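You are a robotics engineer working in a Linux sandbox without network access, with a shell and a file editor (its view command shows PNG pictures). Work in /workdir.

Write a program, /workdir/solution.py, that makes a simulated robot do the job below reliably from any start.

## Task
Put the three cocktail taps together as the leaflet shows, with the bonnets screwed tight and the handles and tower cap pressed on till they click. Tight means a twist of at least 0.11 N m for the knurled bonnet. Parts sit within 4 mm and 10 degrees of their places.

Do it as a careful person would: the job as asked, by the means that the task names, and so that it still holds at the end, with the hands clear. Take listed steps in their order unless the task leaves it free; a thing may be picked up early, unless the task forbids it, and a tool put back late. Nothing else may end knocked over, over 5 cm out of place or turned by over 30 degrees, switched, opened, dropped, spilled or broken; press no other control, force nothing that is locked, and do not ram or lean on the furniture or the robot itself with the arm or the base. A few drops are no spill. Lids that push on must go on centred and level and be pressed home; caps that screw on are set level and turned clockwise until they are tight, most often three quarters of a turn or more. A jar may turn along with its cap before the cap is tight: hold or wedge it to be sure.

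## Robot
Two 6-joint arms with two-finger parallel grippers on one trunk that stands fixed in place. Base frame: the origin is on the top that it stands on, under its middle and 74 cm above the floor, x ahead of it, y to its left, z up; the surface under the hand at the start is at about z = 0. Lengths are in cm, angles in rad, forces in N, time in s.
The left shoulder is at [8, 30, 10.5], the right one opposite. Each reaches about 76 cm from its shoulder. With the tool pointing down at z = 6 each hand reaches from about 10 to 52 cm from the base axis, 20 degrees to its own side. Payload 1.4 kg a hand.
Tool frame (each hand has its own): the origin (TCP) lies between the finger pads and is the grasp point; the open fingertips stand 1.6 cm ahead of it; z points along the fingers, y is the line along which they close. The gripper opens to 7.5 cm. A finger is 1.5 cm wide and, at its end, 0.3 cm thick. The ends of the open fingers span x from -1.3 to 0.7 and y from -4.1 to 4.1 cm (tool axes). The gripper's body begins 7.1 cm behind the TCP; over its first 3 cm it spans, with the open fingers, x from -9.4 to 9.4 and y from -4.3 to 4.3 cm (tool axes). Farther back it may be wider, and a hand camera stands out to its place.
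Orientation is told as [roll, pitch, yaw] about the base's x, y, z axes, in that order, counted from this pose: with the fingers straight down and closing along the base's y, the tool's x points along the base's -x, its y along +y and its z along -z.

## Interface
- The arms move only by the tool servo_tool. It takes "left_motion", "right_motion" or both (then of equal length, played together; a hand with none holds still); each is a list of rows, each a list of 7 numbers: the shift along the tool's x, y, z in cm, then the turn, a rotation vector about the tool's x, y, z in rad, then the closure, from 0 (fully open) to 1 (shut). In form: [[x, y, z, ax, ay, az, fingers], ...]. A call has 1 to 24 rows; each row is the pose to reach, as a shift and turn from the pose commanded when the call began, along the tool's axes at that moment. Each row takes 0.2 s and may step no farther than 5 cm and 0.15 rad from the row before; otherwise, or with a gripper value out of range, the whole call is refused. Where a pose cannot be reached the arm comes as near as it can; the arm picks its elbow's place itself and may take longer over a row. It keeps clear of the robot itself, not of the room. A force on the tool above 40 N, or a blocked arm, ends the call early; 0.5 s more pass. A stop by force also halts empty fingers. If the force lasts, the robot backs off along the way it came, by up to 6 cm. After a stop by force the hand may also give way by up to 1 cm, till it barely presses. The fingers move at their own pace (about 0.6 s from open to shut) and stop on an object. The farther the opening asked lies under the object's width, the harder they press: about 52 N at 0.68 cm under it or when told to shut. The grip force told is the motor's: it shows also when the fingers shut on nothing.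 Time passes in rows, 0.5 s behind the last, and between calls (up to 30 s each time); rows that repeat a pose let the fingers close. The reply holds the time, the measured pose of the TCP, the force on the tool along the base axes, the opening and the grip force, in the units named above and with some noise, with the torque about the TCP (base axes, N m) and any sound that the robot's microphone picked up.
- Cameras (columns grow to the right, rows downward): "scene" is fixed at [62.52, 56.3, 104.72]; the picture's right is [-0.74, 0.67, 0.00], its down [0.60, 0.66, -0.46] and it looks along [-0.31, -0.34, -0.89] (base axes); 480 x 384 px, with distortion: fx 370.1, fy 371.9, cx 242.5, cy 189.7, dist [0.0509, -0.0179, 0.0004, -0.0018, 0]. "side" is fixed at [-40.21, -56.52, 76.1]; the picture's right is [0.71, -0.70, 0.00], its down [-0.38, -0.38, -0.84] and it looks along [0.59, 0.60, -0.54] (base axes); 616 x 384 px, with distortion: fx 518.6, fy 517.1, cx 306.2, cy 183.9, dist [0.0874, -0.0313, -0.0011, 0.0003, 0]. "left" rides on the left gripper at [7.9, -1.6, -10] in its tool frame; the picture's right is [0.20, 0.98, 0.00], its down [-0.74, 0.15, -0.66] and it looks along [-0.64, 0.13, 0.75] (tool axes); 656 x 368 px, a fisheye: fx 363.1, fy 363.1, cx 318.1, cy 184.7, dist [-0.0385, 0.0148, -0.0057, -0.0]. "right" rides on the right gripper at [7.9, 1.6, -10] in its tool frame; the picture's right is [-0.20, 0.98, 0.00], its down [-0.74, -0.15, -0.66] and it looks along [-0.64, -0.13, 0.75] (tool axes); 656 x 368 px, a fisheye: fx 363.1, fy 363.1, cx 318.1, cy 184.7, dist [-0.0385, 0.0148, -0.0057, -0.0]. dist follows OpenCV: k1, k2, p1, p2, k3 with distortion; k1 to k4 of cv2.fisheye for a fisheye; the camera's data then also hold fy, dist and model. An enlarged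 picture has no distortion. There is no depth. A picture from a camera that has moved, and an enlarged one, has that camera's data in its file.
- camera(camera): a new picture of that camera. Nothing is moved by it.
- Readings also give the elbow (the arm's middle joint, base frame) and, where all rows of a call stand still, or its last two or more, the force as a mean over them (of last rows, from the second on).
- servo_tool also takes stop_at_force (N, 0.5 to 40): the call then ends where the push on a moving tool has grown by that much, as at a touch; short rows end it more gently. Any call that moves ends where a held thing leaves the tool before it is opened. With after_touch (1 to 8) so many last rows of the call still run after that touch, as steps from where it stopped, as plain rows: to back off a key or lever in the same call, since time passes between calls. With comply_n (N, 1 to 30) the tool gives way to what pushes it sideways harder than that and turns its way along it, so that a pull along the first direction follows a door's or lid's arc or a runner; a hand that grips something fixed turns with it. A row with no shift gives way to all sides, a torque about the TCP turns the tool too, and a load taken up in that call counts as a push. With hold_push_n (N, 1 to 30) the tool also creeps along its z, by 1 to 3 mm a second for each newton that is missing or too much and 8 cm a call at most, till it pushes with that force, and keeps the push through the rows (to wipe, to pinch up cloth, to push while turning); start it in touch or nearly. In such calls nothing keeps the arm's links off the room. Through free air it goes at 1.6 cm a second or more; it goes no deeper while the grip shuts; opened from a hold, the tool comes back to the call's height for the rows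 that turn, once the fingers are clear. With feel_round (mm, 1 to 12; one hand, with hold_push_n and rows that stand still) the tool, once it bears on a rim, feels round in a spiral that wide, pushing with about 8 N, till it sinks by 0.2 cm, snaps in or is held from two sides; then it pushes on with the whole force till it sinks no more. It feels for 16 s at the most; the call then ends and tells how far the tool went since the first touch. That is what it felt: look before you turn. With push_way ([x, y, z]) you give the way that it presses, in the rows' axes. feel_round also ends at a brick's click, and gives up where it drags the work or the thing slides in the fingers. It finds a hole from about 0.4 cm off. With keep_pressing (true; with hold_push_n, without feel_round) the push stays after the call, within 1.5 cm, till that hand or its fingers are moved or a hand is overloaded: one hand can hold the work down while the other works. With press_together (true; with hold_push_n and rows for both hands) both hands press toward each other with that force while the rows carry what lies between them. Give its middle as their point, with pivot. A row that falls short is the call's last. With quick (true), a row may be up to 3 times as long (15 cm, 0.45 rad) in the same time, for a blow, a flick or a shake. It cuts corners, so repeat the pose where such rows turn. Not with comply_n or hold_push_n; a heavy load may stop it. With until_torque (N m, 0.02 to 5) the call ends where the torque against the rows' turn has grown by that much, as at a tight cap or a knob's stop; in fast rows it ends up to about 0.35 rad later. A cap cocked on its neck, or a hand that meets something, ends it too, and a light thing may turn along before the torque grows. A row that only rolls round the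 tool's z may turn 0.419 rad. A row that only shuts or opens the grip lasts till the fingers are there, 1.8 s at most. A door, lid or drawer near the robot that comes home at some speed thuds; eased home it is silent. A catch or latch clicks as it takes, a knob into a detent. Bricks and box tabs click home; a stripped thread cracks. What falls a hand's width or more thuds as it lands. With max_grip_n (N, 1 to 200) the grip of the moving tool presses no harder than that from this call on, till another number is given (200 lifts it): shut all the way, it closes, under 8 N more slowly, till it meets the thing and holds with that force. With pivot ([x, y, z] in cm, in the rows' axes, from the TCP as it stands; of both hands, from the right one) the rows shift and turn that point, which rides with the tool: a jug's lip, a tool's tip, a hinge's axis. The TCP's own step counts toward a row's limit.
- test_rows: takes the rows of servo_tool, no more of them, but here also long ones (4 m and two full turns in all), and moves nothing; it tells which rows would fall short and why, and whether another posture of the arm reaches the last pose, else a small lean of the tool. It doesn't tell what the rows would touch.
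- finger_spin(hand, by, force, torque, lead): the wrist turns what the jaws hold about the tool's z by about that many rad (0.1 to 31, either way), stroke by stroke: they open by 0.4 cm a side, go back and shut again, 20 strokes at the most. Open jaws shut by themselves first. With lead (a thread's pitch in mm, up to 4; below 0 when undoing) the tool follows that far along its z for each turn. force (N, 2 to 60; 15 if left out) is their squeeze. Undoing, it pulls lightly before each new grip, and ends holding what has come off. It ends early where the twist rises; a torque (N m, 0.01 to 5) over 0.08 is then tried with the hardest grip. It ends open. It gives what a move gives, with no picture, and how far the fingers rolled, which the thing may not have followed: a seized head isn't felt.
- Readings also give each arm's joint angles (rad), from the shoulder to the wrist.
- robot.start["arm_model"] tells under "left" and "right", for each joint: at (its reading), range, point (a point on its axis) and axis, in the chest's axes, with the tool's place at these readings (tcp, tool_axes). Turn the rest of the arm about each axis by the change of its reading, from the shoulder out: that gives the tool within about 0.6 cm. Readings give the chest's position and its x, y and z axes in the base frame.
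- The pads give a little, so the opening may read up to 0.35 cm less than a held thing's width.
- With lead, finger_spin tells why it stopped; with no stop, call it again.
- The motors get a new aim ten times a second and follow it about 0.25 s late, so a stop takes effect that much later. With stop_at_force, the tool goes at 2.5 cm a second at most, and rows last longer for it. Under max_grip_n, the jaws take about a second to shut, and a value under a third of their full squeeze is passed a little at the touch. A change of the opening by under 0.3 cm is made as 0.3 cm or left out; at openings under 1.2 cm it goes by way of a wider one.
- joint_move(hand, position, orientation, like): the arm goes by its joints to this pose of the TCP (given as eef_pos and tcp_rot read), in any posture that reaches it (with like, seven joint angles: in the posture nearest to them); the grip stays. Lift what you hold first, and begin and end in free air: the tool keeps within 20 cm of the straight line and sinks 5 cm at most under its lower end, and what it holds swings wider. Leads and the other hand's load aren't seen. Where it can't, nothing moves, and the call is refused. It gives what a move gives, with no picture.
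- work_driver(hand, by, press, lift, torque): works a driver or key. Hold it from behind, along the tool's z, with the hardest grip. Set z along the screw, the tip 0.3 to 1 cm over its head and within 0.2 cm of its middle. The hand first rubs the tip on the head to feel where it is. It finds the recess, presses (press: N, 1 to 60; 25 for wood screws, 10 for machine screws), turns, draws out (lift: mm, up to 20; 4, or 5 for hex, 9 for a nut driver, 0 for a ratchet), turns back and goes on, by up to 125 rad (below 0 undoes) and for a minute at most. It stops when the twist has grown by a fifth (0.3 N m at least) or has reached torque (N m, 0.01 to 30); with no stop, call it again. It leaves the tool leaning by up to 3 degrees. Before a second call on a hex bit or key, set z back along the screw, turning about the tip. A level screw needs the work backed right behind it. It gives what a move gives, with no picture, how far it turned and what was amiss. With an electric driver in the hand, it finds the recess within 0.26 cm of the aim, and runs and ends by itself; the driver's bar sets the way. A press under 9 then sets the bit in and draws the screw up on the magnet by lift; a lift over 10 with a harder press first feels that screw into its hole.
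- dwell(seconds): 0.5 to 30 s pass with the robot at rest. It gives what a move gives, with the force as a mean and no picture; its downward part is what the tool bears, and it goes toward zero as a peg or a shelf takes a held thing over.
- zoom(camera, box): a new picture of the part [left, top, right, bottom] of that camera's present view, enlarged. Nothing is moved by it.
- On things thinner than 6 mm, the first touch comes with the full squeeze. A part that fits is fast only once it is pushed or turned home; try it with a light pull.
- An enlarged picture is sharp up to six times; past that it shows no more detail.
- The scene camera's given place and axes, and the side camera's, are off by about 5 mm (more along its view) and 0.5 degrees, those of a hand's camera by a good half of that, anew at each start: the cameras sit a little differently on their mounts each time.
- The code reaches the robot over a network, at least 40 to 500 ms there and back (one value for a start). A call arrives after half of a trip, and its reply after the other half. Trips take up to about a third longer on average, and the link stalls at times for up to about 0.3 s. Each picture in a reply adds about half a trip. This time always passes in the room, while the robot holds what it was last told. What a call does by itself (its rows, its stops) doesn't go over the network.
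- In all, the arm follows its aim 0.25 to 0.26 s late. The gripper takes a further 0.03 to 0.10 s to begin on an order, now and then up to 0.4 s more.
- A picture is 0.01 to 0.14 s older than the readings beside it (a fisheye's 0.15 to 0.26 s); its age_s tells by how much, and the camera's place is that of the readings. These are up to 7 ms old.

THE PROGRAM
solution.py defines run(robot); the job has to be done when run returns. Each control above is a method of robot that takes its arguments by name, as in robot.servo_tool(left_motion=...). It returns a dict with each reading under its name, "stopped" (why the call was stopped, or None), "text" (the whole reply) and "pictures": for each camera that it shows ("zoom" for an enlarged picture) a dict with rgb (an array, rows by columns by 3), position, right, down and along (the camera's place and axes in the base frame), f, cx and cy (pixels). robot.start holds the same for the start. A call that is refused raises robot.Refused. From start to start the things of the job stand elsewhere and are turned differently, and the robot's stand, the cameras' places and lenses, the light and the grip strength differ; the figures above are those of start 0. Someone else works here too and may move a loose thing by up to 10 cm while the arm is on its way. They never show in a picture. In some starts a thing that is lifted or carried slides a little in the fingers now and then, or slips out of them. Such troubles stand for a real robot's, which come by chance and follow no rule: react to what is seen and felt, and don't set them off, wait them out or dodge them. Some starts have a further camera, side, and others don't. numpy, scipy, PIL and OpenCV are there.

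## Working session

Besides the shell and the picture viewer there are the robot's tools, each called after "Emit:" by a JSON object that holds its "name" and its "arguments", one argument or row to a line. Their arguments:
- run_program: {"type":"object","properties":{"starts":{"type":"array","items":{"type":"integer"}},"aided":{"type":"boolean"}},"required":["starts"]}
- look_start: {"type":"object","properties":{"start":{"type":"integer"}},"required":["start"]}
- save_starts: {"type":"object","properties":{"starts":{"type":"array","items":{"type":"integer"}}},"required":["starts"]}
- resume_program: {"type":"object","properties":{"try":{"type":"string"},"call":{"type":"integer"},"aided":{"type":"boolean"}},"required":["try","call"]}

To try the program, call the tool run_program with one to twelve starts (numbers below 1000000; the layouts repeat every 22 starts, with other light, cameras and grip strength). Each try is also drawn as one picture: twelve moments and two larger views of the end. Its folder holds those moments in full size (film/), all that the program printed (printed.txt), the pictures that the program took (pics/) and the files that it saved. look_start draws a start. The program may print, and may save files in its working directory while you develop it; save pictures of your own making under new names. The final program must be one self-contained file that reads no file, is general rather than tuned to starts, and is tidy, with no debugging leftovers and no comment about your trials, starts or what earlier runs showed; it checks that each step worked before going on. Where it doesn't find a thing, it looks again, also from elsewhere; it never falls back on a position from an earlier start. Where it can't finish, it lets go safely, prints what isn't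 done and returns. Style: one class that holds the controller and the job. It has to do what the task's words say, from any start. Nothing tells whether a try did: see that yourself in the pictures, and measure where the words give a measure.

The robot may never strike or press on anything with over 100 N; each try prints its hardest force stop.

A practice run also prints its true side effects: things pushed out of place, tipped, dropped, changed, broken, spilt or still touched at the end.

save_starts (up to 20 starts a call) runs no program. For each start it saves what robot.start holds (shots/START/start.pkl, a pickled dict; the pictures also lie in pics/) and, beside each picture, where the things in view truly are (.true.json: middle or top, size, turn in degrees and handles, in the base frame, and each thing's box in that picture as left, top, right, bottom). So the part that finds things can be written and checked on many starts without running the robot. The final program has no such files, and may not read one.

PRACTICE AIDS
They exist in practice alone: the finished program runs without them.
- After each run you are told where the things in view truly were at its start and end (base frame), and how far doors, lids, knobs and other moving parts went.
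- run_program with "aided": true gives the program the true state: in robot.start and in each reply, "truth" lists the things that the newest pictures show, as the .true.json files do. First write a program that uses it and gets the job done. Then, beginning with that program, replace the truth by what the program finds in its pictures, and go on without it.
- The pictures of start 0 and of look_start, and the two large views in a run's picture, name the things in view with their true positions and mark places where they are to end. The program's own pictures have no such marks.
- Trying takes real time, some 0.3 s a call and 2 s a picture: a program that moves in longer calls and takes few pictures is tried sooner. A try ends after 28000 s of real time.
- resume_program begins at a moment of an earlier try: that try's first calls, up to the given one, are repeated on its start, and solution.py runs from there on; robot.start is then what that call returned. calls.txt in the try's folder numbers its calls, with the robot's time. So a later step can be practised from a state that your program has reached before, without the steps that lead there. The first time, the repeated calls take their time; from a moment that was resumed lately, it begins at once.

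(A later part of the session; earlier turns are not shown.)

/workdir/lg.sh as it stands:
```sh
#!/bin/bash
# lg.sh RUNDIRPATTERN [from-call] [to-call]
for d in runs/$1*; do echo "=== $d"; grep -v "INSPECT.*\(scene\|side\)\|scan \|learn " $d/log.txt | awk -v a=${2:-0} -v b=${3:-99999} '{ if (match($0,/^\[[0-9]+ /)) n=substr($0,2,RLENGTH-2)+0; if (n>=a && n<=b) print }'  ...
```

```bash
cd /workdir && W=230 ./lg.sh 044_start97 70 520 | grep -e SETBACK -e STEP -e prod -e shoved -e 'FOUND' | cut -c1-150 | head -90
```

```text
[78 162s] shoved [-21.51 25.73 0. ] 1.71 27 true [76.1, 12.0, 1.1] [0.0, 2.2] -179.0 0
[84 176s] FOUND tray 14 [77.37 12.1 0.86] tilt 0.98 true [76.1, 12.0, 1.1] [0.0, 2.2] -179.0 0
[108 215s] prod left [-21.46 0.41 2.68] z [0.44 0.27 -0.85]
[122 246s] prod right [-12.66 -13.11 2.56] z [-0.3 0.5 -0.81]
[137 286s] STEP grate [-12.1 0. 1. ]
[137 286s] prod left [-7.05 17.95 2.59] z [0.63 0.58 -0.52]
[148 345s] shoved [-11.31 27.97 0. ] -26.95 108 true [79.8, 4.2, 1.6] [0.0, 3.2] 177.0 0
[156 366s] FOUND grate 31 [80.55 4.45 1.82] tilt 0.4 true [79.8, 4.2, 1.6] [0.0, 3.2] 177.0 0
[156 366s] prod left [-17.09 19.78 2.77] z [0.38 0.66 -0.64]
[168 427s] shoved [-20.63 21.81 0.25] -26.21 73 true [79.8, 4.3, 1.6] [0.0, 3.2] 177.0 0
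[174 441s] FOUND grate 18 [80.55 4.82 1.79] tilt 0.3 true [79.8, 4.3, 1.6] [0.0, 3.2] 177.0 0
[174 441s] prod left [-17.5 19.8 2.77] z [0.38 0.66 -0.64]
[186 502s] shoved [-21.05 21.83 0.21] -26.41 74 true [79.8, 4.4, 1.6] [0.0, 3.2] 176.0 0
[192 520s] FOUND grate 20 [80.55 4.82 1.74] tilt 0.35 true [79.8, 4.4, 1.6] [0.0, 3.2] 176.0 0
[192 520s] prod left [-17.57 19.82 2.69] z [0.38 0.66 -0.64]
[204 581s] shoved [-21.09 21.88 0.16] -26.83 69 true [79.8, 4.5, 1.6] [0.0, 3.2] 176.0 0
[210 598s] FOUND grate 21 [80.47 4.82 1.73] tilt 0.33 true [79.8, 4.5, 1.6] [0.0, 3.2] 176.0 0
[210 598s] prod left [-17.64 19.76 2.74] z [0.38 0.66 -0.64]
[221 658s] shoved [-21.16 21.85 0.15] -27.24 69 true [79.8, 4.5, 1.6] [0.0, 3.2] 176.0 0
[227 672s] FOUND grate 19 [80.49 4.87 1.7 ] tilt 0.3 true [79.8, 4.5, 1.6] [0.0, 3.2] 176.0 0
[227 672s] prod left [-17.74 19.81 2.67] z [0.38 0.66 -0.64]
[239 732s] shoved [-21.23 21.91 0.13] -27.53 68 true [79.8, 4.5, 1.6] [0.0, 3.2] 176.0 0
[246 752s] FOUND grate 23 [80.62 4.89 1.8 ] tilt 0.41 true [79.8, 4.5, 1.6] [0.0, 3.2] 176.0 0
[246 752s] prod left [-17.77 19.94 2.75] z [0.38 0.66 -0.64]
[257 810s] shoved [-21.26 22.04 0.22] -27.58 64 true [79.8, 4.6, 1.6] [0.0, 3.2] 176.0 0
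[263 826s] FOUND grate 19 [80.48 4.85 1.69] tilt 0.36 true [79.8, 4.6, 1.6] [0.0, 3.2] 176.0 0
[263 826s] prod left [-17.75 19.81 2.67] z [0.38 0.66 -0.64]
[274 885s] shoved [-21.25 21.92 0.12] -27.7 65 true [79.7, 4.7, 1.6] [0.0, 3.2] 175.0 0
[280 902s] FOUND grate 23 [80.42 4.87 1.8 ] tilt 0.37 true [79.7, 4.7, 1.6] [0.0, 3.2] 175.0 0
[280 902s] prod left [-17.89 19.8 2.78] z [0.38 0.66 -0.64]
[293 964s] shoved [-21.35 21.95 0.23] 151.57 65 true [79.7, 4.7, 1.6] [0.0, 3.2] 175.0 0
[312 1018s] FOUND grate 63 [80.32 4.85 1.76] tilt 0.31 true [79.7, 4.7, 1.6] [0.0, 3.2] 175.0 0
[312 1018s] prod left [-17.92 19.72 2.73] z [0.38 0.66 -0.64]
[323 1078s] shoved [-21.37 21.89 0.18] -28.72 70 true [79.7, 4.8, 1.6] [0.0, 3.2] 174.0 0
[329 1094s] FOUND grate 19 [80.51 5.22 1.81] tilt 0.32 true [79.7, 4.8, 1.6] [0.0, 3.2] 174.0 0
[329 1094s] prod left [-18.32 19.91 2.78] z [0.38 0.66 -0.64]
[342 1156s] shoved [-21.77 22.09 0.23] -28.86 67 true [79.7, 4.8, 1.6] [0.0, 3.2] 174.0 0
[353 1188s] FOUND grate 42 [80.38 5.04 1.74] tilt 0.36 true [79.7, 4.8, 1.6] [0.0, 3.2] 174.0 0
[353 1188s] prod left [-18.17 19.8 2.73] z [0.38 0.66 -0.64]
[364 1248s] shoved [-21.61 21.99 0.16] 150.96 70 true [79.7, 4.9, 1.6] [0.0, 3.2] 174.0 0
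[371 1267s] FOUND grate 26 [80.48 5.34 1.77] tilt 0.3 true [79.7, 4.9, 1.6] [0.0, 3.2] 174.0 0
[371 1267s] prod left [-18.5 19.92 2.77] z [0.38 0.66 -0.64]
[382 1327s] shoved [-21.93 22.12 0.2 ] 150.79 70 true [79.7, 5.0, 1.6] [0.0, 3.2] 173.0 0
[388 1342s] FOUND grate 19 [80.47 5.51 1.78] tilt 0.27 true [79.7, 5.0, 1.6] [0.0, 3.2] 173.0 0
[388 1342s] prod left [-18.84 19.98 2.75] z [0.2 0.74 -0.64]
[400 1404s] shoved [-22.16 22.17 0.2 ] 150.26 72 true [79.7, 5.1, 1.6] [0.0, 3.2] 173.0 0
[406 1421s] FOUND grate 20 [80.54 5.59 1.63] tilt 0.11 true [79.7, 5.1, 1.6] [0.0, 3.2] 173.0 0
[406 1421s] prod left [-19.03 20.09 2.64] z [0.2 0.74 -0.64]
[418 1482s] shoved [-22.32 22.32 0.06] 149.63 68 true [79.7, 5.3, 1.6] [0.0, 3.2] 172.0 0
[424 1498s] FOUND grate 20 [80.42 5.74 1.74] tilt 0.32 true [79.7, 5.3, 1.6] [0.0, 3.2] 172.0 0
[424 1498s] prod left [-19.31 20.03 2.7 ] z [0.2 0.74 -0.64]
[437 1560s] shoved [-22.57 22.31 0.16] 148.85 73 true [79.7, 5.5, 1.6] [0.0, 3.2] 171.0 0
[437 1560s] SETBACK the grate does not get to its place true [79.7, 5.5, 1.6] [0.0, 3.2] 171.0 0
[443 1577s] FOUND grate 21 [80.41 5.85 1.79] tilt 0.37 true [79.7, 5.5, 1.6] [0.0, 3.2] 171.0 0
[443 1577s] prod left [-19.56 20.08 2.79] z [0.2 0.74 -0.64]
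[455 1637s] shoved [-22.79 22.4 0.21] 148.06 73 true [79.6, 5.6, 1.6] [0.0, 3.2] 171.0 0
[462 1655s] FOUND grate 25 [80.38 5.6 1.71] tilt 0.21 true [79.6, 5.6, 1.6] [0.0, 3.2] 171.0 0
[462 1655s] prod left [-19.28 20.08 2.7 ] z [0.41 0.63 -0.66]
[474 1716s] shoved [-22.65 22.5 0.13] 147.09 125 true [79.6, 5.4, 1.6] [0.0, 3.2] 172.0 0
[480 1731s] FOUND grate 19 [80.49 5.9 1.75] tilt 0.39 true [79.6, 5.4, 1.6] [0.0, 3.2] 172.0 0
[480 1731s] prod left [-19.31 20.06 2.7 ] z [0.41 0.63 -0.66]
[492 1792s] shoved [-22.75 22.4 0.17] 148.67 64 true [79.6, 4.8, 1.6] [0.0, 3.2] 175.0 0
[509 1844s] FOUND grate 69 [80.24 4.89 1.84] tilt 0.36 true [79.6, 4.8, 1.6] [0.0, 3.2] 175.0 0
[509 1844s] prod left [-17.93 19.63 2.82] z [0.38 0.66 -0.64]
```

```bash
cd /workdir && wc -l src/*.py && cat params.json && ls runs | tail -8
```

```text
   261 src/a_geom.py
   333 src/b_vision.py
   284 src/c_shapes.py
   254 src/d_motion.py
   133 src/e_look.py
   212 src/e_more.py
   547 src/f_work.py
   164 src/g_job.py
  2188 total
{"t0x": 0.5417, "t0z": 1.5317999999999998, "b0x": -0.633, "b0z": 1.4764, "a0x": 0.5823999999999999, "a0y": 0.2748, "a0z": 1.6021999999999998, "a1x": 0.5969, "a1y": 0.7706, "a1z": -1.1898, "a2x": 0.6053, "a2y": 2.0352, "a2z": -4.2201, "b1x": -1.2809, "b1y": -0.0145, "b1z": 0.6727000000000001, "b2x": -4.2947, "b2y": 0.1674, "b2z": -2.7293000000000003, "sp": 7.8, "fx": -10.027, "fz": 19.4, "fro": 0.999, "fri": 0.667, "sx": -4.795, "sz": 19.999, "sw": 0.685, "sl": 1.381, "hw": 0.272, "hl": 0.916, "colz": 19.965, "cr": 2.577, "cri": 2.218, "bx0": -6.561, "bx1": -3.041, "by": 10.753, "bz0": 14.701, "bz1": 18.513, "br": 0.414, "px0": -17.2755, "px1": 3.7035, "py": 13.5372, "pz": 0.372, "wx0": -4.7223, "wx1": 2.1508, "wy": 11.5453, "wz": 0.6, "wr": 0.48, "fr": 3.4433, "footz":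 1.0556, "az": 16.4, "ar": 1.1, "seatx": -12.1, "seata": 4.68, "seatb": 12.1867, "seatz": 1.2237, "sp0x": -12.6455, "sp1x": -13.0275, "sp0r": 0.507, "sp1r": 0.4601, "dr": 2.478, "dt": 0.3093, "dz": 4.0188, "tabw": 0.88, "tabt": 0.2, "tabb": 0.8, "tabz": 0, "rx0": 7.5, "rx1": 7.5, "ry": 10.5, "rx2": 7.5, "rx3": 7.5, "ry2": 10.5, "holdz": 2.7, "traya": 4.5, "trayb": 12, "trayc": 4.249, "trayd": 11.7839, "trayz": 0.1389, "ga": 4.05, "gb": 11.5, "gh": 1.5, "gta": 1.18, "gtb": 0.52, "gtz": 3.17, "gty": 11.0, "c0r": 2.195, "c0z": 0.8469, "c1r": 2.665, "c1z": 1.9551, "c2r": 1.775, "c2z": 2.5909, "c3z": 2.9, "l0r": 0.55, "l1r": 0.6549, "l1z": 0.1, "l2z": 1.1886, "l2r": 0.4032, "l3z": 1.5549, "l4z": 4.4844, "l3r": 0.2769, "ur": 0.935, "uz": 0.96, "ur2": 0.896, "uz0": 1.0003, "uh": 0.492, "nr": 1.427, "nz": 1.7136, "nr2": 1.088, "nz0": 0.05, "nh": 0.46, "h0r": 0.8874, "h0z": 1.5321, "h1r": 0.7447, "h2r": 0.9976, "h2z": 3.8, "h3r": 1.1841, "h3z": 4.9236, "h4r": 1.176, "h4z": 7.394, "h5r": 0.8787, "pz0": 0, "pr": 0.2599, "uH": 1.0, "gs": 10.57, "gw": 0.28, "rima": 4.49, "rimb": 11.99, "trayl": 0.18, "h5z": 7.9689, "ur3": 0.935}041_start100
041_start103
042_start60
042_start75
043_start60
043_start75
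044_start82
044_start97
```

```bash
cd /workdir && cat src/f_work.py
```

```text
    # ------------------------------------------------------------ planning

    def in_range(self, arm, poses):
        """Which of some tool poses the arm's joints about allow."""
        q = solve_joints(inv(self.foot(arm, arm.flaws)) @ poses)
        return np.flatnonzero(((q > LIMITS[0] - 0.15) & (q < LIMITS[1] + 0.15)).all(1))

    def freedom(self, arm, poses, width, but, lifts):
        """Rates tool poses by the room about the arm, there and with the hand raised and drawn back."""
        rating, near = np.full(len(poses), -9.0), self.in_range(arm, poses)
        q = self.joints_for(arm, np.array([shift(z=up) @ poses[near] @ shift(z=-back) for up, back in lifts]))
        ok = ((q > LIMITS[0]) & (q < LIMITS[1])).all((0, 2)) & ~near_any(q, arm.barred).any(0)
        if ok.any():
            gap = self.gaps(arm, q[:, ok].reshape(-1, 6), width, but=but, finesse=12, alone=True).min(0)
            strain = np.square(2 * (q[0, ok] - LIMITS.mean(0)) / (LIMITS[1] - LIMITS[0])) @ [0.2, 0.2, 0.2, 0, 0.5, 0.4]
            gap = gap.reshape(len(lifts), -1).min(0)
            rating[near[ok]] = np.where(gap > 0.3, 1 + np.minimum(gap, 2.5) - 0.5 * strain, gap - 0.3)
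        return rating

    def grips(self, arm, thing, at, holds, setting=False):
        """For each hold, the rating and the pose of the best way to apply it to a thing at a pose."""
        part = PARTS[thing.kind]
        ats = at[None] if thing.kind in FLAT else alike(thing.kind, at)
        aside = setting and part.aside and at[2, 3] > 0.3
        poses = np.array([ats @ shift(*(part.aside * hold.out + part.depth * Z) * bool(aside)) @ hold.pose
                          for hold in holds])
        openings, ratings = np.array([hold.opening for hold in holds]), np.zeros(poses.shape[:2])
        for opening in np.unique(openings):
            same = openings == opening
            ratings[same] = self.freedom(arm, np.vstack(poses[same]), opening, [thing],
                                         [(0, 0), (part.lift, 0), (2, 3)]).reshape(-1, len(ats))
        return ratings.max(1), poses[np.arange(len(holds)), ratings.argmax(1)]

    def clear_spots(self, thing, rests):
        """Free places on the table where a thing can be laid in any of these ways."""
        others = [other for other in self.things if other is not thing]
        spots = apply(self.stand, [(x, y, 0) for x in (22, 32, 42) for y in range(-48, 49, 12)]) * [1, 1, 0]
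        places = [shift(*spot) @ turn(2, a * DEG) @ rest for spot in spots for rest in rests
                  for a in ((0,) if is_round(thing.kind, rest) else range(0, 360, 90))]
        around = [np.vstack([apply(place, HULLS[thing.kind]) + 3 * way for way in (X, -X, Y, -Y, 0 * X)])
                  for place in places]
        return [place for place, points in zip(places, around)
                if (points[:, :2] > TABLE[0] + 3).all() and not self.occupied(points, others).any()]

    def raised_spots(self, thing):
        """Free places on the rack for a small upright thing. There a hand can take it from a flatter angle."""
        if thing.kind not in ("bush", "bonnet") or thing.pose[2, 2] < 0.7:
            return []
        places = [rack.pose @ shift(x, y, TOPS["rack"]) for rack in self.things if rack.kind == "rack"
                  for x, y in product((-5.5, -2.8, 2.8, 5.5), (-8.5, -3.5, 3.5, 8.5))]
        return [place for place in places
                if distance(apply(place, HULLS[thing.kind]) + 0.6 * Z, self.solids([thing])).min() > 0.5]

    def stations(self, thing):
        """Free places where a thing can be set down to be taken anew."""
        rests = RESTS[thing.kind][:2 if thing.pose[2, 2] < 0.7 else 1]
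        if thing.kind in ("cap", "bonnet") and thing.pose[2, 2] < -0.7:
            rests = [shift(z=0.6) @ toppled(SHAPES[thing.kind], 98 * DEG)]
        if thing.kind not in BADGES:
            return self.clear_spots(thing, rests) + self.raised_spots(thing)
        return self.clear_spots(thing, rests[1:]) + [
            place @ turn(2, a * DEG) for _, place in STEPS[3] for a in (0, 180)
            if all(other.lost or norm(other.pose[:3, 3] - place[:3, 3]) > 2 for other in self.things)]

    def plan(self, thing, goal):
        """The arm, the hold and the place for a thing's next move: its goal, or else a station on the way."""
        holds = PARTS[thing.kind].holds + (PARTS[thing.kind].rescue if thing.pose[2, 2] < 0.7 else [])
        places = [goal, goal @ turn(2, np.pi)] if thing.kind in FLAT or thing.kind in BADGES and thing.tumbled else [goal]
        goals = len(places)

        def rate(at, setting=False):
            return np.array([self.grips(arm, thing, at, holds, setting)[0] for arm in self.arms])

        def worth(take, put):
            least = np.minimum(take, put)
            return np.where(least > 0, least + 0.1 * np.maximum(take, put) - [hold.cost for hold in holds], -99)

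        take, tables = rate(thing.pose), np.array([rate(place, True) for place in places])
        if worth(take, tables).max() < 1.2 and min(take.max(), tables.max()) > 0:
            places += self.stations(thing)
            tables = np.array([*tables, *map(rate, places[goals:])])
        onward = np.where(np.arange(len(places)) < goals, 99.0, -99.0)
        links = np.array([worth(table, tables).max((1, 2)) for table in tables])
        for _ in range(3):
            onward = np.maximum(onward, np.minimum(links, onward).max(1) - 1.2)
        values = np.minimum(worth(take, tables) - 1.2 * (onward < 99)[:, None, None], onward[:, None, None])
        values += 0.01 * worth(take, tables) - np.array(
            [0.4 * abs(heading(inv(thing.pose) @ place)) * (thing.kind in FLAT) for place in places])[:, None, None]
        n, i, j = np.unravel_index(values.argmax(), values.shape)
        return Record(value=values.max(), thing=thing, arm=self.arms[i], hold=holds[j], place=places[n], final=n < goals)

    # ------------------------------------------------------------ taking things

    def on_tower(self, thing):
        return not thing.lost and (thing.kind == "tower" or thing.placed or thing.pose[2, 3] > 10)

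    def reach_for(self, arm, thing, pose, opening):
        """Brings the open hand near a pose at a thing and looks at it. Gives the pose as it then should be."""
        hold = inv(thing.pose) @ pose
        self.use(arm)
        self.open_to(arm, opening)
        arm.drift = np.eye(4)
        self.travel(arm, self.joints_for(arm, shift(z=2) @ pose @ shift(z=-3)))
        if self.on_tower(thing):
            self.sight_place(arm, pose[:3, 3])
            found = thing.placed or self.sight_on_tower(arm, thing)
        else:
            seen = self.inspect(arm, thing, 1.5, pose[:3, 3] if PARTS[thing.kind].aside else None, True)
            found, thing.pose = seen.sure, seen.pose if seen.sure else thing.pose
        if not found:
            thing.lost, thing.fell, thing.placed = True, thing.fell or self.on_tower(thing), False
            raise Setback("the %s is not where it was" % thing.kind)
        return thing.pose @ hold

    def fetch(self, arm, thing, hold):
        part = PARTS[thing.kind]
        pose = self.grips(arm, thing, thing.pose, [hold])[1][0]
        thing.pose = pose @ inv(hold.pose)
        pose = self.reach_for(arm, thing, pose, hold.opening)
        thing.lost = True
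        arm.barred.append(self.joints_for(arm, pose))       # till this grip has proved good
        self.approach(arm, pose, (1.8, 0.6) if hold.low else (1.8, 0.6, 0), 0.08)
        if hold.low and self.slide(arm, shift(z=-0.6) @ pose, step=0.2, stop_at_force=8):
            self.slide(arm, shift(z=0.1) @ self.tool(arm))
        thing.grip, thing.hold = inv(self.tool(arm)) @ thing.pose, hold
        self.grasp(arm, hold.width, part.squeeze)
        arm.held, thing.lost, thing.placed = thing, False, False
        pose = self.tool(arm)
        stop = self.slide(arm, shift(z=part.lift) @ pose, step=0.5, stop_at_force=22)
        if stop and ("out of reach" not in stop or (self.tool(arm) - pose)[2, 3] < part.lift - 1.6):
            self.slide(arm, pose, step=0.5, stop_at_force=10)
            arm.held, thing.lost, thing.fell = None, True, True
            raise Setback("the %s did not come up" % thing.kind)
        arm.barred.pop()

    def approach(self, arm, pose, heights, tolerance):
        """Comes down on a pose in stages, each of which takes out what the joints' friction left over."""
        if not self.within_limits(self.joints_for(arm, shift(z=heights[-1]) @ pose)):
            arm.barred.append(self.joints(arm))
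            raise Setback("a pose is out of the %s arm's reach" % arm.name)
        for height in heights:
            if self.slide(arm, shift(z=height) @ pose, step=0.5, stop_at_force=14):
                height = self.tool(arm)[2, 3] - pose[2, 3] + 0.2
                if height > heights[-1] + 0.9 and arm.held is None:
                    arm.barred.append(self.joints_for(arm, shift(z=heights[-1]) @ pose))
                    self.withdraw(arm)
                    raise Setback("something is in the %s hand's way" % arm.name)
                self.slide(arm, shift(z=height) @ pose)
                break
        pose = shift(z=height) @ pose
        for _ in range(3):
            off = (self.tool(arm) - pose)[:3, 3]
            if norm(off * [1, 1, 0.4]) < tolerance or norm(off) > 0.5:
                return
            self.slide(arm, shift(z=np.clip(off[2], -0.1, 0.1)) @ pose)

    def grasp(self, arm, width, squeeze):
        arm.squeeze = 0.0
        self.play(arm, [arm.read] * 3, max_grip_n=squeeze)
        if not self.holds_width(arm, width):
            raise Setback("the fingers closed on %.1f cm, not on %.1f cm" % (self.reply[arm.name + "_width"], width))

    def holds_width(self, arm, width):
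        return -min(0.45, width / 2) < self.reply[arm.name + "_width"] - width < 0.25

    # ------------------------------------------------------------ placing things

    def measure_grip(self, arm, roll=24):
        """Finds from a picture how a thing lies in the hand, where it may have slid down.
        Gives whether it shows."""
        thing = arm.held
        lo, hi = BOUNDS[thing.kind]
        for _ in range(2):
            pose = self.pose_of(thing)
            view = self.look(arm, apply(pose, (lo + hi) / 2), norm(hi - lo) / 2 + 0.3, [thing])
            seen = track(SHAPES[thing.kind], [shift(z=-sunk) @ pose for sunk in np.arange(0, hi[2] / 3, 0.5)], view, 0.4,
                         [0.2, 0.1, 0.2, 0.03, 0.04, 0.02], inv(thing.grip) @ shift(z=1), roll=roll)
            if seen.match < 0.4:
                return False
            thing.grip = inv(self.tool(arm)) @ seen.pose
            if norm((seen.pose - pose)[:3, 3]) < 0.4:
                break
        return True

    def sight_place(self, arm, point, but=None):
        """Takes out the arm's error near a point of the tower, from how its camera shows the tower there."""
        marks = self.things[:1] + [thing for thing in self.things[1:] if self.on_tower(thing) and thing is not but
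                                   and thing is not arm.held and (thing.done if point[2] > 10 else thing.kind in FLAT)]
        view = self.look(arm, point, 10 if point[2] > 10 else 20, marks)
        seen = track(joined(*[(thing.pose, SHAPES[thing.kind]) for thing in marks]), [np.eye(4)], view, 0.8,
                     [0.3] * 3 + [0.012 if point[2] > 10 else 0.005] * 3, shift(*point))
        if seen.match > 0.55:
            arm.drift = inv(seen.pose) @ arm.drift
        elif point[2] > 10:
            raise Setback("the tower does not show as it should")

    def sight_on_tower(self, arm, thing):
        """Finds just how a small thing sits on the tower. Gives whether it is about where it should be."""
        lo, hi = BOUNDS[thing.kind]
        middle = shift(*(lo + hi) / 2)
        view = self.look(arm, (thing.pose @ middle)[:3, 3], norm(hi - lo) / 2 + 2.5, [thing])
        seen = track(SHAPES[thing.kind], [shift(z=z) @ thing.pose for z in (0, -0.4, 0.4, 1)], view, 0.3,
                     [0.12, 0.12, 0.5, 0.04, 0.04, 0.01], middle, level=True)
        if seen.match < PROOF[thing.kind][0] - 0.1:
            return False
        thing.pose = seen.pose
        return True

    def face(self, thing, before=None):
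        """Brings the camera of a free hand to where it shows most of a thing, away from where a camera was before.
        Gives its arm."""
        points = apply(thing.pose, HULLS[thing.kind])
        points, solids, options = points[::1 + len(points) // 40], self.solids([thing]), []
        for far, arm in product((32, 44, 56), self.arms):
            if arm is self.arms[0] and len(options) > 4:
                break
            own = moved(inv(arm.eye), fingers(7.5).solids)
            for q, eye in zip(*self.viewpoints(arm, points.mean(0), far - 12, far, alone=True)):
                view = Record(pose=eye, f=363, middle=np.array([340, 170]), size=(680, 340), screens=solids + moved(eye, own))
                steep = min((eye[2, 3] - points[:, 2].mean()) / norm(eye[:3, 3] - points.mean(0)), 0.8)
                anew = 0 if before is None else min(norm(aimed(points.mean(0), before)[:3, 2]
                                                         - aimed(points.mean(0), eye[:3, 3])[:3, 2]), 0.5)
                options.append((shows(view, points).mean() + 0.7 * steep + anew + self.random.uniform(0, 0.05)
                                - norm((q - self.joints(arm)) * LEVERS) / 500, arm, q))
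        if not options:
            raise Setback("no hand's camera gets to face the %s" % thing.kind)
        _, arm, q = max(options, key=lambda option: option[0])
        self.go_and_look(arm, q)
        return arm

    def sight_long(self, thing, goal):
        """Finds how the tray or the grate lies: on the rim of its place, with one side on that, or in its place.
        Gives whether it is in its place."""
        arm, rim = self.face(thing), PARTS[thing.kind].depth
        flat = levelled(thing.pose, goal[2, 3])
        poses = [flat] + [shift(z=rim) @ flat @ turn(2, a * DEG) for a in range(-12, 13, 3)]
        for out, a in product((X, -X, Y, -Y), (-3, 0, 3)):
            overhang = max((flat[:3, 3] - goal[:3, 3]) @ flat[:3, :3] @ out, 0)
            poses.append(propped(thing.kind, flat @ turn(2, a * DEG), out, rim, overhang))
        self.sight_place(arm, goal[:3, 3], thing)
        view = self.look(arm, flat[:3, 3] + Z, 16, [thing])
        seen = track(SHAPES[thing.kind], poses, view, 1.5, [0.5, 0.5, 0.2, 0.015, 0.03, 0.04], shift(z=1.5), level=True)
        home = fit(SHAPES[thing.kind], goal, [view], [0.1, 0.1, 0.01, 0.001, 0.001, 0.01], (3, 2, 1.2, 0.9), shift(z=1.5))
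        if home.match > max(PROOF[thing.kind][0] - 0.03, seen.match - 0.045):
            thing.pose = home.pose
            return True
        if seen.match < 0.6:
            thing.lost, thing.fell, thing.placed = True, True, False
            raise Setback("the %s does not show where it was put" % thing.kind)
< truncated lines 251-284 >
...ing.lost = thing.fell = True

    def insert(self, arm, place):
        """Lowers the held thing into or onto its place. If it stays on a rim, it is tried a little nearer and farther."""
        thing = arm.held
        depth = PARTS[thing.kind].depth
        for farther in (0, 0.15, -0.15, 0.3, -0.3):
            if not self.measure_grip(arm):
                raise Setback("the %s does not show in the hand" % thing.kind)
            self.slide(arm, shift(z=depth + 0.8) @ place @ inv(thing.grip), step=0.4)
            self.sight_place(arm, place[:3, 3] + Z * depth)
            pose = place @ inv(thing.grip)
            pose = shift(*farther * pose[:2, 2] / norm(pose[:2, 2])) @ pose
            self.approach(arm, pose, (depth + 0.5, depth + 0.25), 0.06)
            self.lower(arm, pose)
            self.measure_grip(arm, 0)
            off = (self.pose_of(thing) - place)[:3, 3]
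            if norm(off[:2]) < 0.6 and off[2] < 0.55:
                return
            self.slide(arm, shift(*(self.tool(arm) - pose)[:2, 3], depth + 0.8) @ pose, step=0.4)
        arm.barred.append(self.joints_for(arm, pose))
        raise Setback("the %s does not go in" % thing.kind)

    def lower(self, arm, pose):
        """Lowers the held thing till it bears. Where that is too early, it feels round for the hole."""
        self.slide(arm, shift(z=-0.3) @ pose, step=0.25, stop_at_force=10)
        height = self.tool(arm)[2, 3] - pose[2, 3]
        if height > 0.45:
            k = np.linspace(0, 1, 23)
            spiral = 0.4 * np.minimum(k / 0.6, (1 - k) / 0.3).clip(0, 1) * np.exp(6j * np.pi * k)
            self.follow(arm, np.array([shift(p.real, p.imag, height - 0.5) @ pose for p in spiral]))
            self.slide(arm, shift(z=-0.3) @ pose, step=0.25, stop_at_force=10)

    def press_home(self, thing):
        """Presses on a thing's top with the shut fingers, harder and harder, till it clicks.
        The soft joints are aimed beyond their places by just so much that the push is straight down."""
        top = apply(thing.pose, Z * (BOUNDS[thing.kind][1, 2] - 0.5))
        prod = self.prod(thing, self.touches(top, -Z, 75 if thing.kind == "handle" else 20), 0 * Z)
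        if prod.value < -9:
            raise Setback("no finger gets at the %s to press it" % thing.kind)
        arm = prod.arm
        pose = self.reach_for(arm, thing, prod.begin, 0)
        self.approach(arm, pose, (0, -0.4), 0.1)
        aim = slack = self.joints(arm)
        per_newton = give(aim)
        for force in range(0, 32, 4):
            height = self.tool(arm)[2, 3] - pose[2, 3]
            if self.clicked() or height < -1.3 - 0.1 * force:
                break
            last, aim = aim, aim + 4 * per_newton + self.joints_for(arm, shift(z=height) @ pose) - self.joints(arm)
            if self.shift_aim(arm, last, aim):
                slack = aim
                break
        self.shift_aim(arm, aim, slack)
        self.withdraw(arm)
        if not self.clicked():
            raise Setback("the %s did not click" % thing.kind)

    def shift_aim(self, arm, old, new):
        """Moves the posture that the arm aims for, wherever it stands itself."""
        return self.play(arm, [*arm.read @ inv(chain(old)[6]) @ chain(spaced([old, new], 0.8))[6]])

    def clicked(self):
        return any("snap" in sound or "click" in sound for sound in self.sounds)

    def release(self, arm, pose):
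        thing, arm.held = arm.held, None
        thing.pose = pose
        thing.lost = thing.fell = pose[2, 2] < 0.7
        self.open_to(arm, thing.hold.opening)
        self.withdraw(arm)

    def withdraw(self, arm):
        self.slide(arm, shift(z=2) @ self.tool(arm) @ shift(z=-3))

    # ------------------------------------------------------------ pushing the tray and the grate home

    def push_home(self, thing, goal):
        """Prods the tray or the grate till it sinks into its place. Where it lies beside that, it is lined up first."""
        part = PARTS[thing.kind]
        half = BOUNDS[thing.kind][1] - 0.5
        for _ in range(10):
            goal = max(alike(thing.kind, goal), key=lambda M: M[:3, 0] @ thing.pose[:3, 0])
            if self.sight_long(thing, goal):
                return
            error = untwist(inv(levelled(thing.pose, 0)) @ levelled(goal, 0))[[0, 1, 5]] * [1, 1, GYRATION]
            height, slopes = thing.pose[2, 3] - goal[2, 3], thing.pose[2, :2] * half[:2]
            if height + np.abs(slopes).sum() < 0.4 and norm(error[:2]) < 0.28:
                return
            lateral = error * (np.abs(error) < max(np.abs(error[:2]).max(), 1.5))
            errors = [lateral] * int(height - np.abs(slopes).sum() > 0.3 and norm(lateral) > 0.12) + [error]
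            downhill = np.r_[-0.3 * np.clip(2 * slopes / part.depth, -1, 1), 0]
            if not any(self.nudge(thing, error + downhill) for error in errors):
                break
        thing.placed = False
        raise Setback("the %s does not settle in its place" % thing.kind)

    def nudge(self, thing, error):
        """Pushes a flat thing at that of its faces which takes out most of an error (x, y, turn * GYRATION).
        Gives whether a finger got at one."""
        faces = PARTS[thing.kind].faces
        effects = np.array([np.r_[way[:2], np.cross(spot, way)[2] / GYRATION] for spot, way in faces])
        gains = effects @ error / norm(effects, axis=1)
        best = Record(value=-99)
        for i in np.argsort(-gains):
            worth = 12 * gains[i] / gains.max()
            if gains[i] > 0.4 * gains.max() and worth + 3 > best.value:
                spot, way, _ = pushes(thing.kind, thing.pose)[i]
                prod = self.prod(thing, self.touches(spot, way), effects[i] @ error * way)
                prod.value, prod.effect = prod.value + worth, effects[i] * gains[i] / norm(effects[i])
                best = max(best, prod, key=lambda prod: prod.value)
        if best.value > 0:
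            self.push(thing, best, 8)
            thing.pose = thing.pose @ shift(*best.effect[:2]) @ turn(2, best.effect[2] / GYRATION)
        return best.value > 0

    def push(self, thing, prod, force):
        """Moves a thing with the shut fingers: from its side, with some force at most, or pressing on its top."""
        arm = prod.arm
        begin = self.reach_for(arm, thing, prod.begin, 0)
        self.approach(arm, begin, (2.0, 0), 0.15)
        if prod.way[2]:
            self.slide(arm, shift(z=-1) @ begin, step=0.25, stop_at_force=force)
            q = self.joints_for(arm, line(self.tool(arm), shift(*prod.move) @ self.tool(arm)))
            self.play(arm, chain(spaced([q[0], *(p + 5 * give(p) for p in q), q[-1]], 0.6))[6][1:])
        else:
            for _ in range(2):
                if self.slide(arm, shift(*0.6 * prod.way + prod.move) @ begin, step=0.3, stop_at_force=force):
                    break
        self.slide(arm, shift(*-(0.3 + prod.way[2] ** 2) * prod.way) @ self.tool(arm))
        self.withdraw(arm)

    def pushed_on(self, thing, ways, arm, tried, count=4):
        """The new poses, nearest to an arm and in the open, to which one more push takes a thing
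        from the ends of some ways of pushes."""
        kind, solids = thing.kind, self.solids([thing]) + self.room
        foot = self.foot(arm, arm.flaws)[:2, 3]

        def gap(pose):
            return min(distance(apply(pose, HULLS[kind]) + 0.3 * Z, solids).min(), 0)

        def promise(pose):
            headroom = distance(middle_of(kind, pose) + np.outer((3, 7, 11), Z), solids).clip(0, 7).mean()
            return headroom - max(abs(norm(apply(pose, HULLS[kind])[:, :2] - foot, axis=1).min() - 35), 10)

        options, further = [], []
        for way in ways:
            for spot, press, towards in pushes(kind, way.pose):
                touch = Record(way=way, spot=spot, press=press, prods=None)
                for toward in towards:
                    passed = islice(pushed(kind, way.pose, spot, toward), 8 if press[2] else 6 if kind in FLAT else 4)
                    free = list(takewhile(lambda pose, least=gap(way.pose) - 0.1: gap(pose) > least, passed))
                    options += [(promise(pose), pose, touch, 3 * n * toward) for n, pose in enumerate(free[1::2], 1)]
        for worth, pose, touch, move in sorted(options, key=lambda option: -option[0]):
            key, thing.pose = (arm.name, *(pose[:2] * [5, 5, 5, 0.4]).round().ravel()), touch.way.pose
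            if len(further) < 3 * count and key not in tried:
                touch.prods = touch.prods or self.touches(touch.spot, touch.press, 45 if touch.press[2] else 15)
                prod = self.prod(thing, touch.prods, move)
                if prod.value > -9:
                    tried.add(key)
                    further.append(Record(pose=pose, first=touch.way.first or altered(prod, after=pose),
                                          ease=min(touch.way.ease, prod.value + touch.press[2]), promise=worth))
        return sorted(further, key=lambda way: -way.promise - way.ease)[:count]

    def shove(self, thing, goal):
        """Makes the first of some pushes that take a thing from where no hand can grasp it to where one can."""
        start, tried = thing.pose, set()
        searches, best = [[Record(pose=start, first=None, ease=3)]] * 2, Record(value=-99)
        for _ in range(8):
            searches = [self.pushed_on(thing, ways, arm, tried) for arm, ways in zip(self.arms, searches)]
            for way in sum(searches, []):
                thing.pose = way.pose
                way.value = self.plan(thing, goal).value + 2 * way.ease + self.random.random()
                best = max(best, way, key=lambda way: way.value)
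            if best.value > -9:
                break
        thing.pose = start
        if best.value > -9:
            self.push(thing, best.first, 20)
            thing.pose = best.first.after
        thing.lost = thing.fell = True
        if best.value < -9:
            raise Setback("no arm can carry the %s to its place" % thing.kind)

    def touches(self, spot, way, best=15):
        """For each arm, the free tool poses from which the shut fingers can press on a spot, rated by their
        room and by how near they are to the best tilt. Where they are scarce, they are sought more finely."""
        for step in (15, 6):
            tilt, yaw, roll = np.mgrid[-20:90:step * 2 / 3, 0:360:step, -60:61:step].reshape(3, -1)
            poses, found = shift(*spot) @ pointing(tilt, yaw) @ turn(0, roll * DEG) @ shift(z=-1.5), []
            for arm in self.arms:
                some = self.in_range(arm, poses)
                some = some[::1 + len(some) // 900]
                begin, above = touching(poses[some], spot - 0.6 * way, way)
                free = self.freedom(arm, begin, 0, [], [(0, 0), (2.5, 0), (2, 3)])
                cost, ok = above + (np.abs(tilt - best) + np.abs(roll))[some] / 60, free > 0
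                found.append(Record(arm=arm, way=way, begin=begin[ok], free=free[ok], cost=cost[ok]))
            if sum(len(touch.free) for touch in found) > 3:
                break
        return found

    def prod(self, thing, touches, move):
        """The best of some touches for moving a thing along."""
        best = Record(value=-99)
        for touch in touches:
            free = touch.free.copy()
            for part in np.linspace(move, 0 * move, 1 + int(norm(move) / 2.5 + 0.9)):
                poses = shift(*0.6 * touch.way + part) @ touch.begin[free > 0]
                free[free > 0] = np.minimum(free[free > 0], self.freedom(touch.arm, poses, 0, [thing], [(0, 0), (2, 3)]))
            best = max([best] + [Record(value=free[i] - touch.cost[i], arm=touch.arm, begin=touch.begin[i], way=touch.way,
                                        move=move) for i in np.flatnonzero(free > 0)], key=lambda prod: prod.value)
        return best

    # ------------------------------------------------------------ screwing

    def choose_stroke(self, thing):
        """The arm, the hold and the tool poses, a step apart, of a long clockwise stroke on a thing."""
        options = []
        for arm, hold in product(self.arms, PARTS[thing.kind].holds):
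            poses = shift(*thing.pose[:3, 3]) @ turn(2, -np.arange(-24, 48) * STROKE_STEP) @ hold.pose
            free = self.freedom(arm, poses, hold.opening, [thing], [(0, 0), (-THREAD, 0), (2, 3)]) > 1.6
            ends = np.flatnonzero(np.diff(np.r_[False, free, False])).reshape(-1, 2)
            options += [(min(b - a, 21) - 4 * hold.cost + (b - a) / 10, arm, hold, poses[a:b])
                        for a, b in ends if b - a > 4]
        if not options:
            raise Setback("no arm can turn the %s" % thing.kind)
        _, arm, hold, poses = max(options, key=lambda option: option[0])
        spare = max(len(poses) - 21, 0) // 2
        return arm, hold, poses[spare:spare + 21]

    def follow(self, arm, poses, **options):
        """Moves the tool through poses in the world, once the fingers are where they should be."""
        return self.play(arm, [arm.read, *chain(self.joints_for(arm, poses))[6]], **options)

    def stroke(self, arm, poses, axis):
        """Turns the gripped bonnet through these tool poses. Gives how many it got through, and whether it is tight."""
        stop = self.follow(arm, poses[[*range(1, len(poses)), -1]], hold_push_n=3, until_torque=0.15,
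                           push_way=[*map(float, -self.tool(arm)[2, :3])])
        steps = norm(untwist(inv(poses) @ self.tool(arm))[:, 3:], axis=1).argmin()
        if "torque" not in str(stop) or steps > len(poses) - 3:
            return steps, False
        self.follow(arm, axis @ turn(2, -np.array([3, 6, 9, 12, 12]) * DEG) @ inv(axis) @ self.tool(arm))
        return steps, True

    def screw(self, thing, goal):
        """Turns a bonnet down till two strokes running find it tight. The light grip slips before the thread can strip."""
        arm, hold, poses = self.choose_stroke(thing)
        self.reach_for(arm, thing, poses[0], hold.opening)
        self.approach(arm, poses[0], (1.5, 0), 0.1)
        turned = firm = 0
        while firm < 2 and turned < 5 * 360 * DEG:
            self.grasp(arm, hold.width, 25)
            steps, tight = self.stroke(arm, poses, shift(*goal[:3, 3]))
            firm = tight * (1 + firm * (steps < 3))
            turned += STROKE_STEP * max(steps, 2)
            poses = shift(z=-THREAD * steps * STROKE_STEP / (3.3 * 360 * DEG)) @ poses
            arm.width, arm.squeeze = hold.opening, None
            self.follow(arm, poses[[*range(steps - 1, -1, -1), 0, 0]])
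            self.approach(arm, poses[0], (0,), 0.15)
        self.withdraw(arm)
        thing.pose = shift(z=-THREAD) @ goal
        self.sight_place(arm, goal[:3, 3])
        if firm < 2 or not self.sight_on_tower(arm, thing) or thing.pose[2, 3] > goal[2, 3] - THREAD / 2:
            raise Setback("the bonnet did not go down tight")
```

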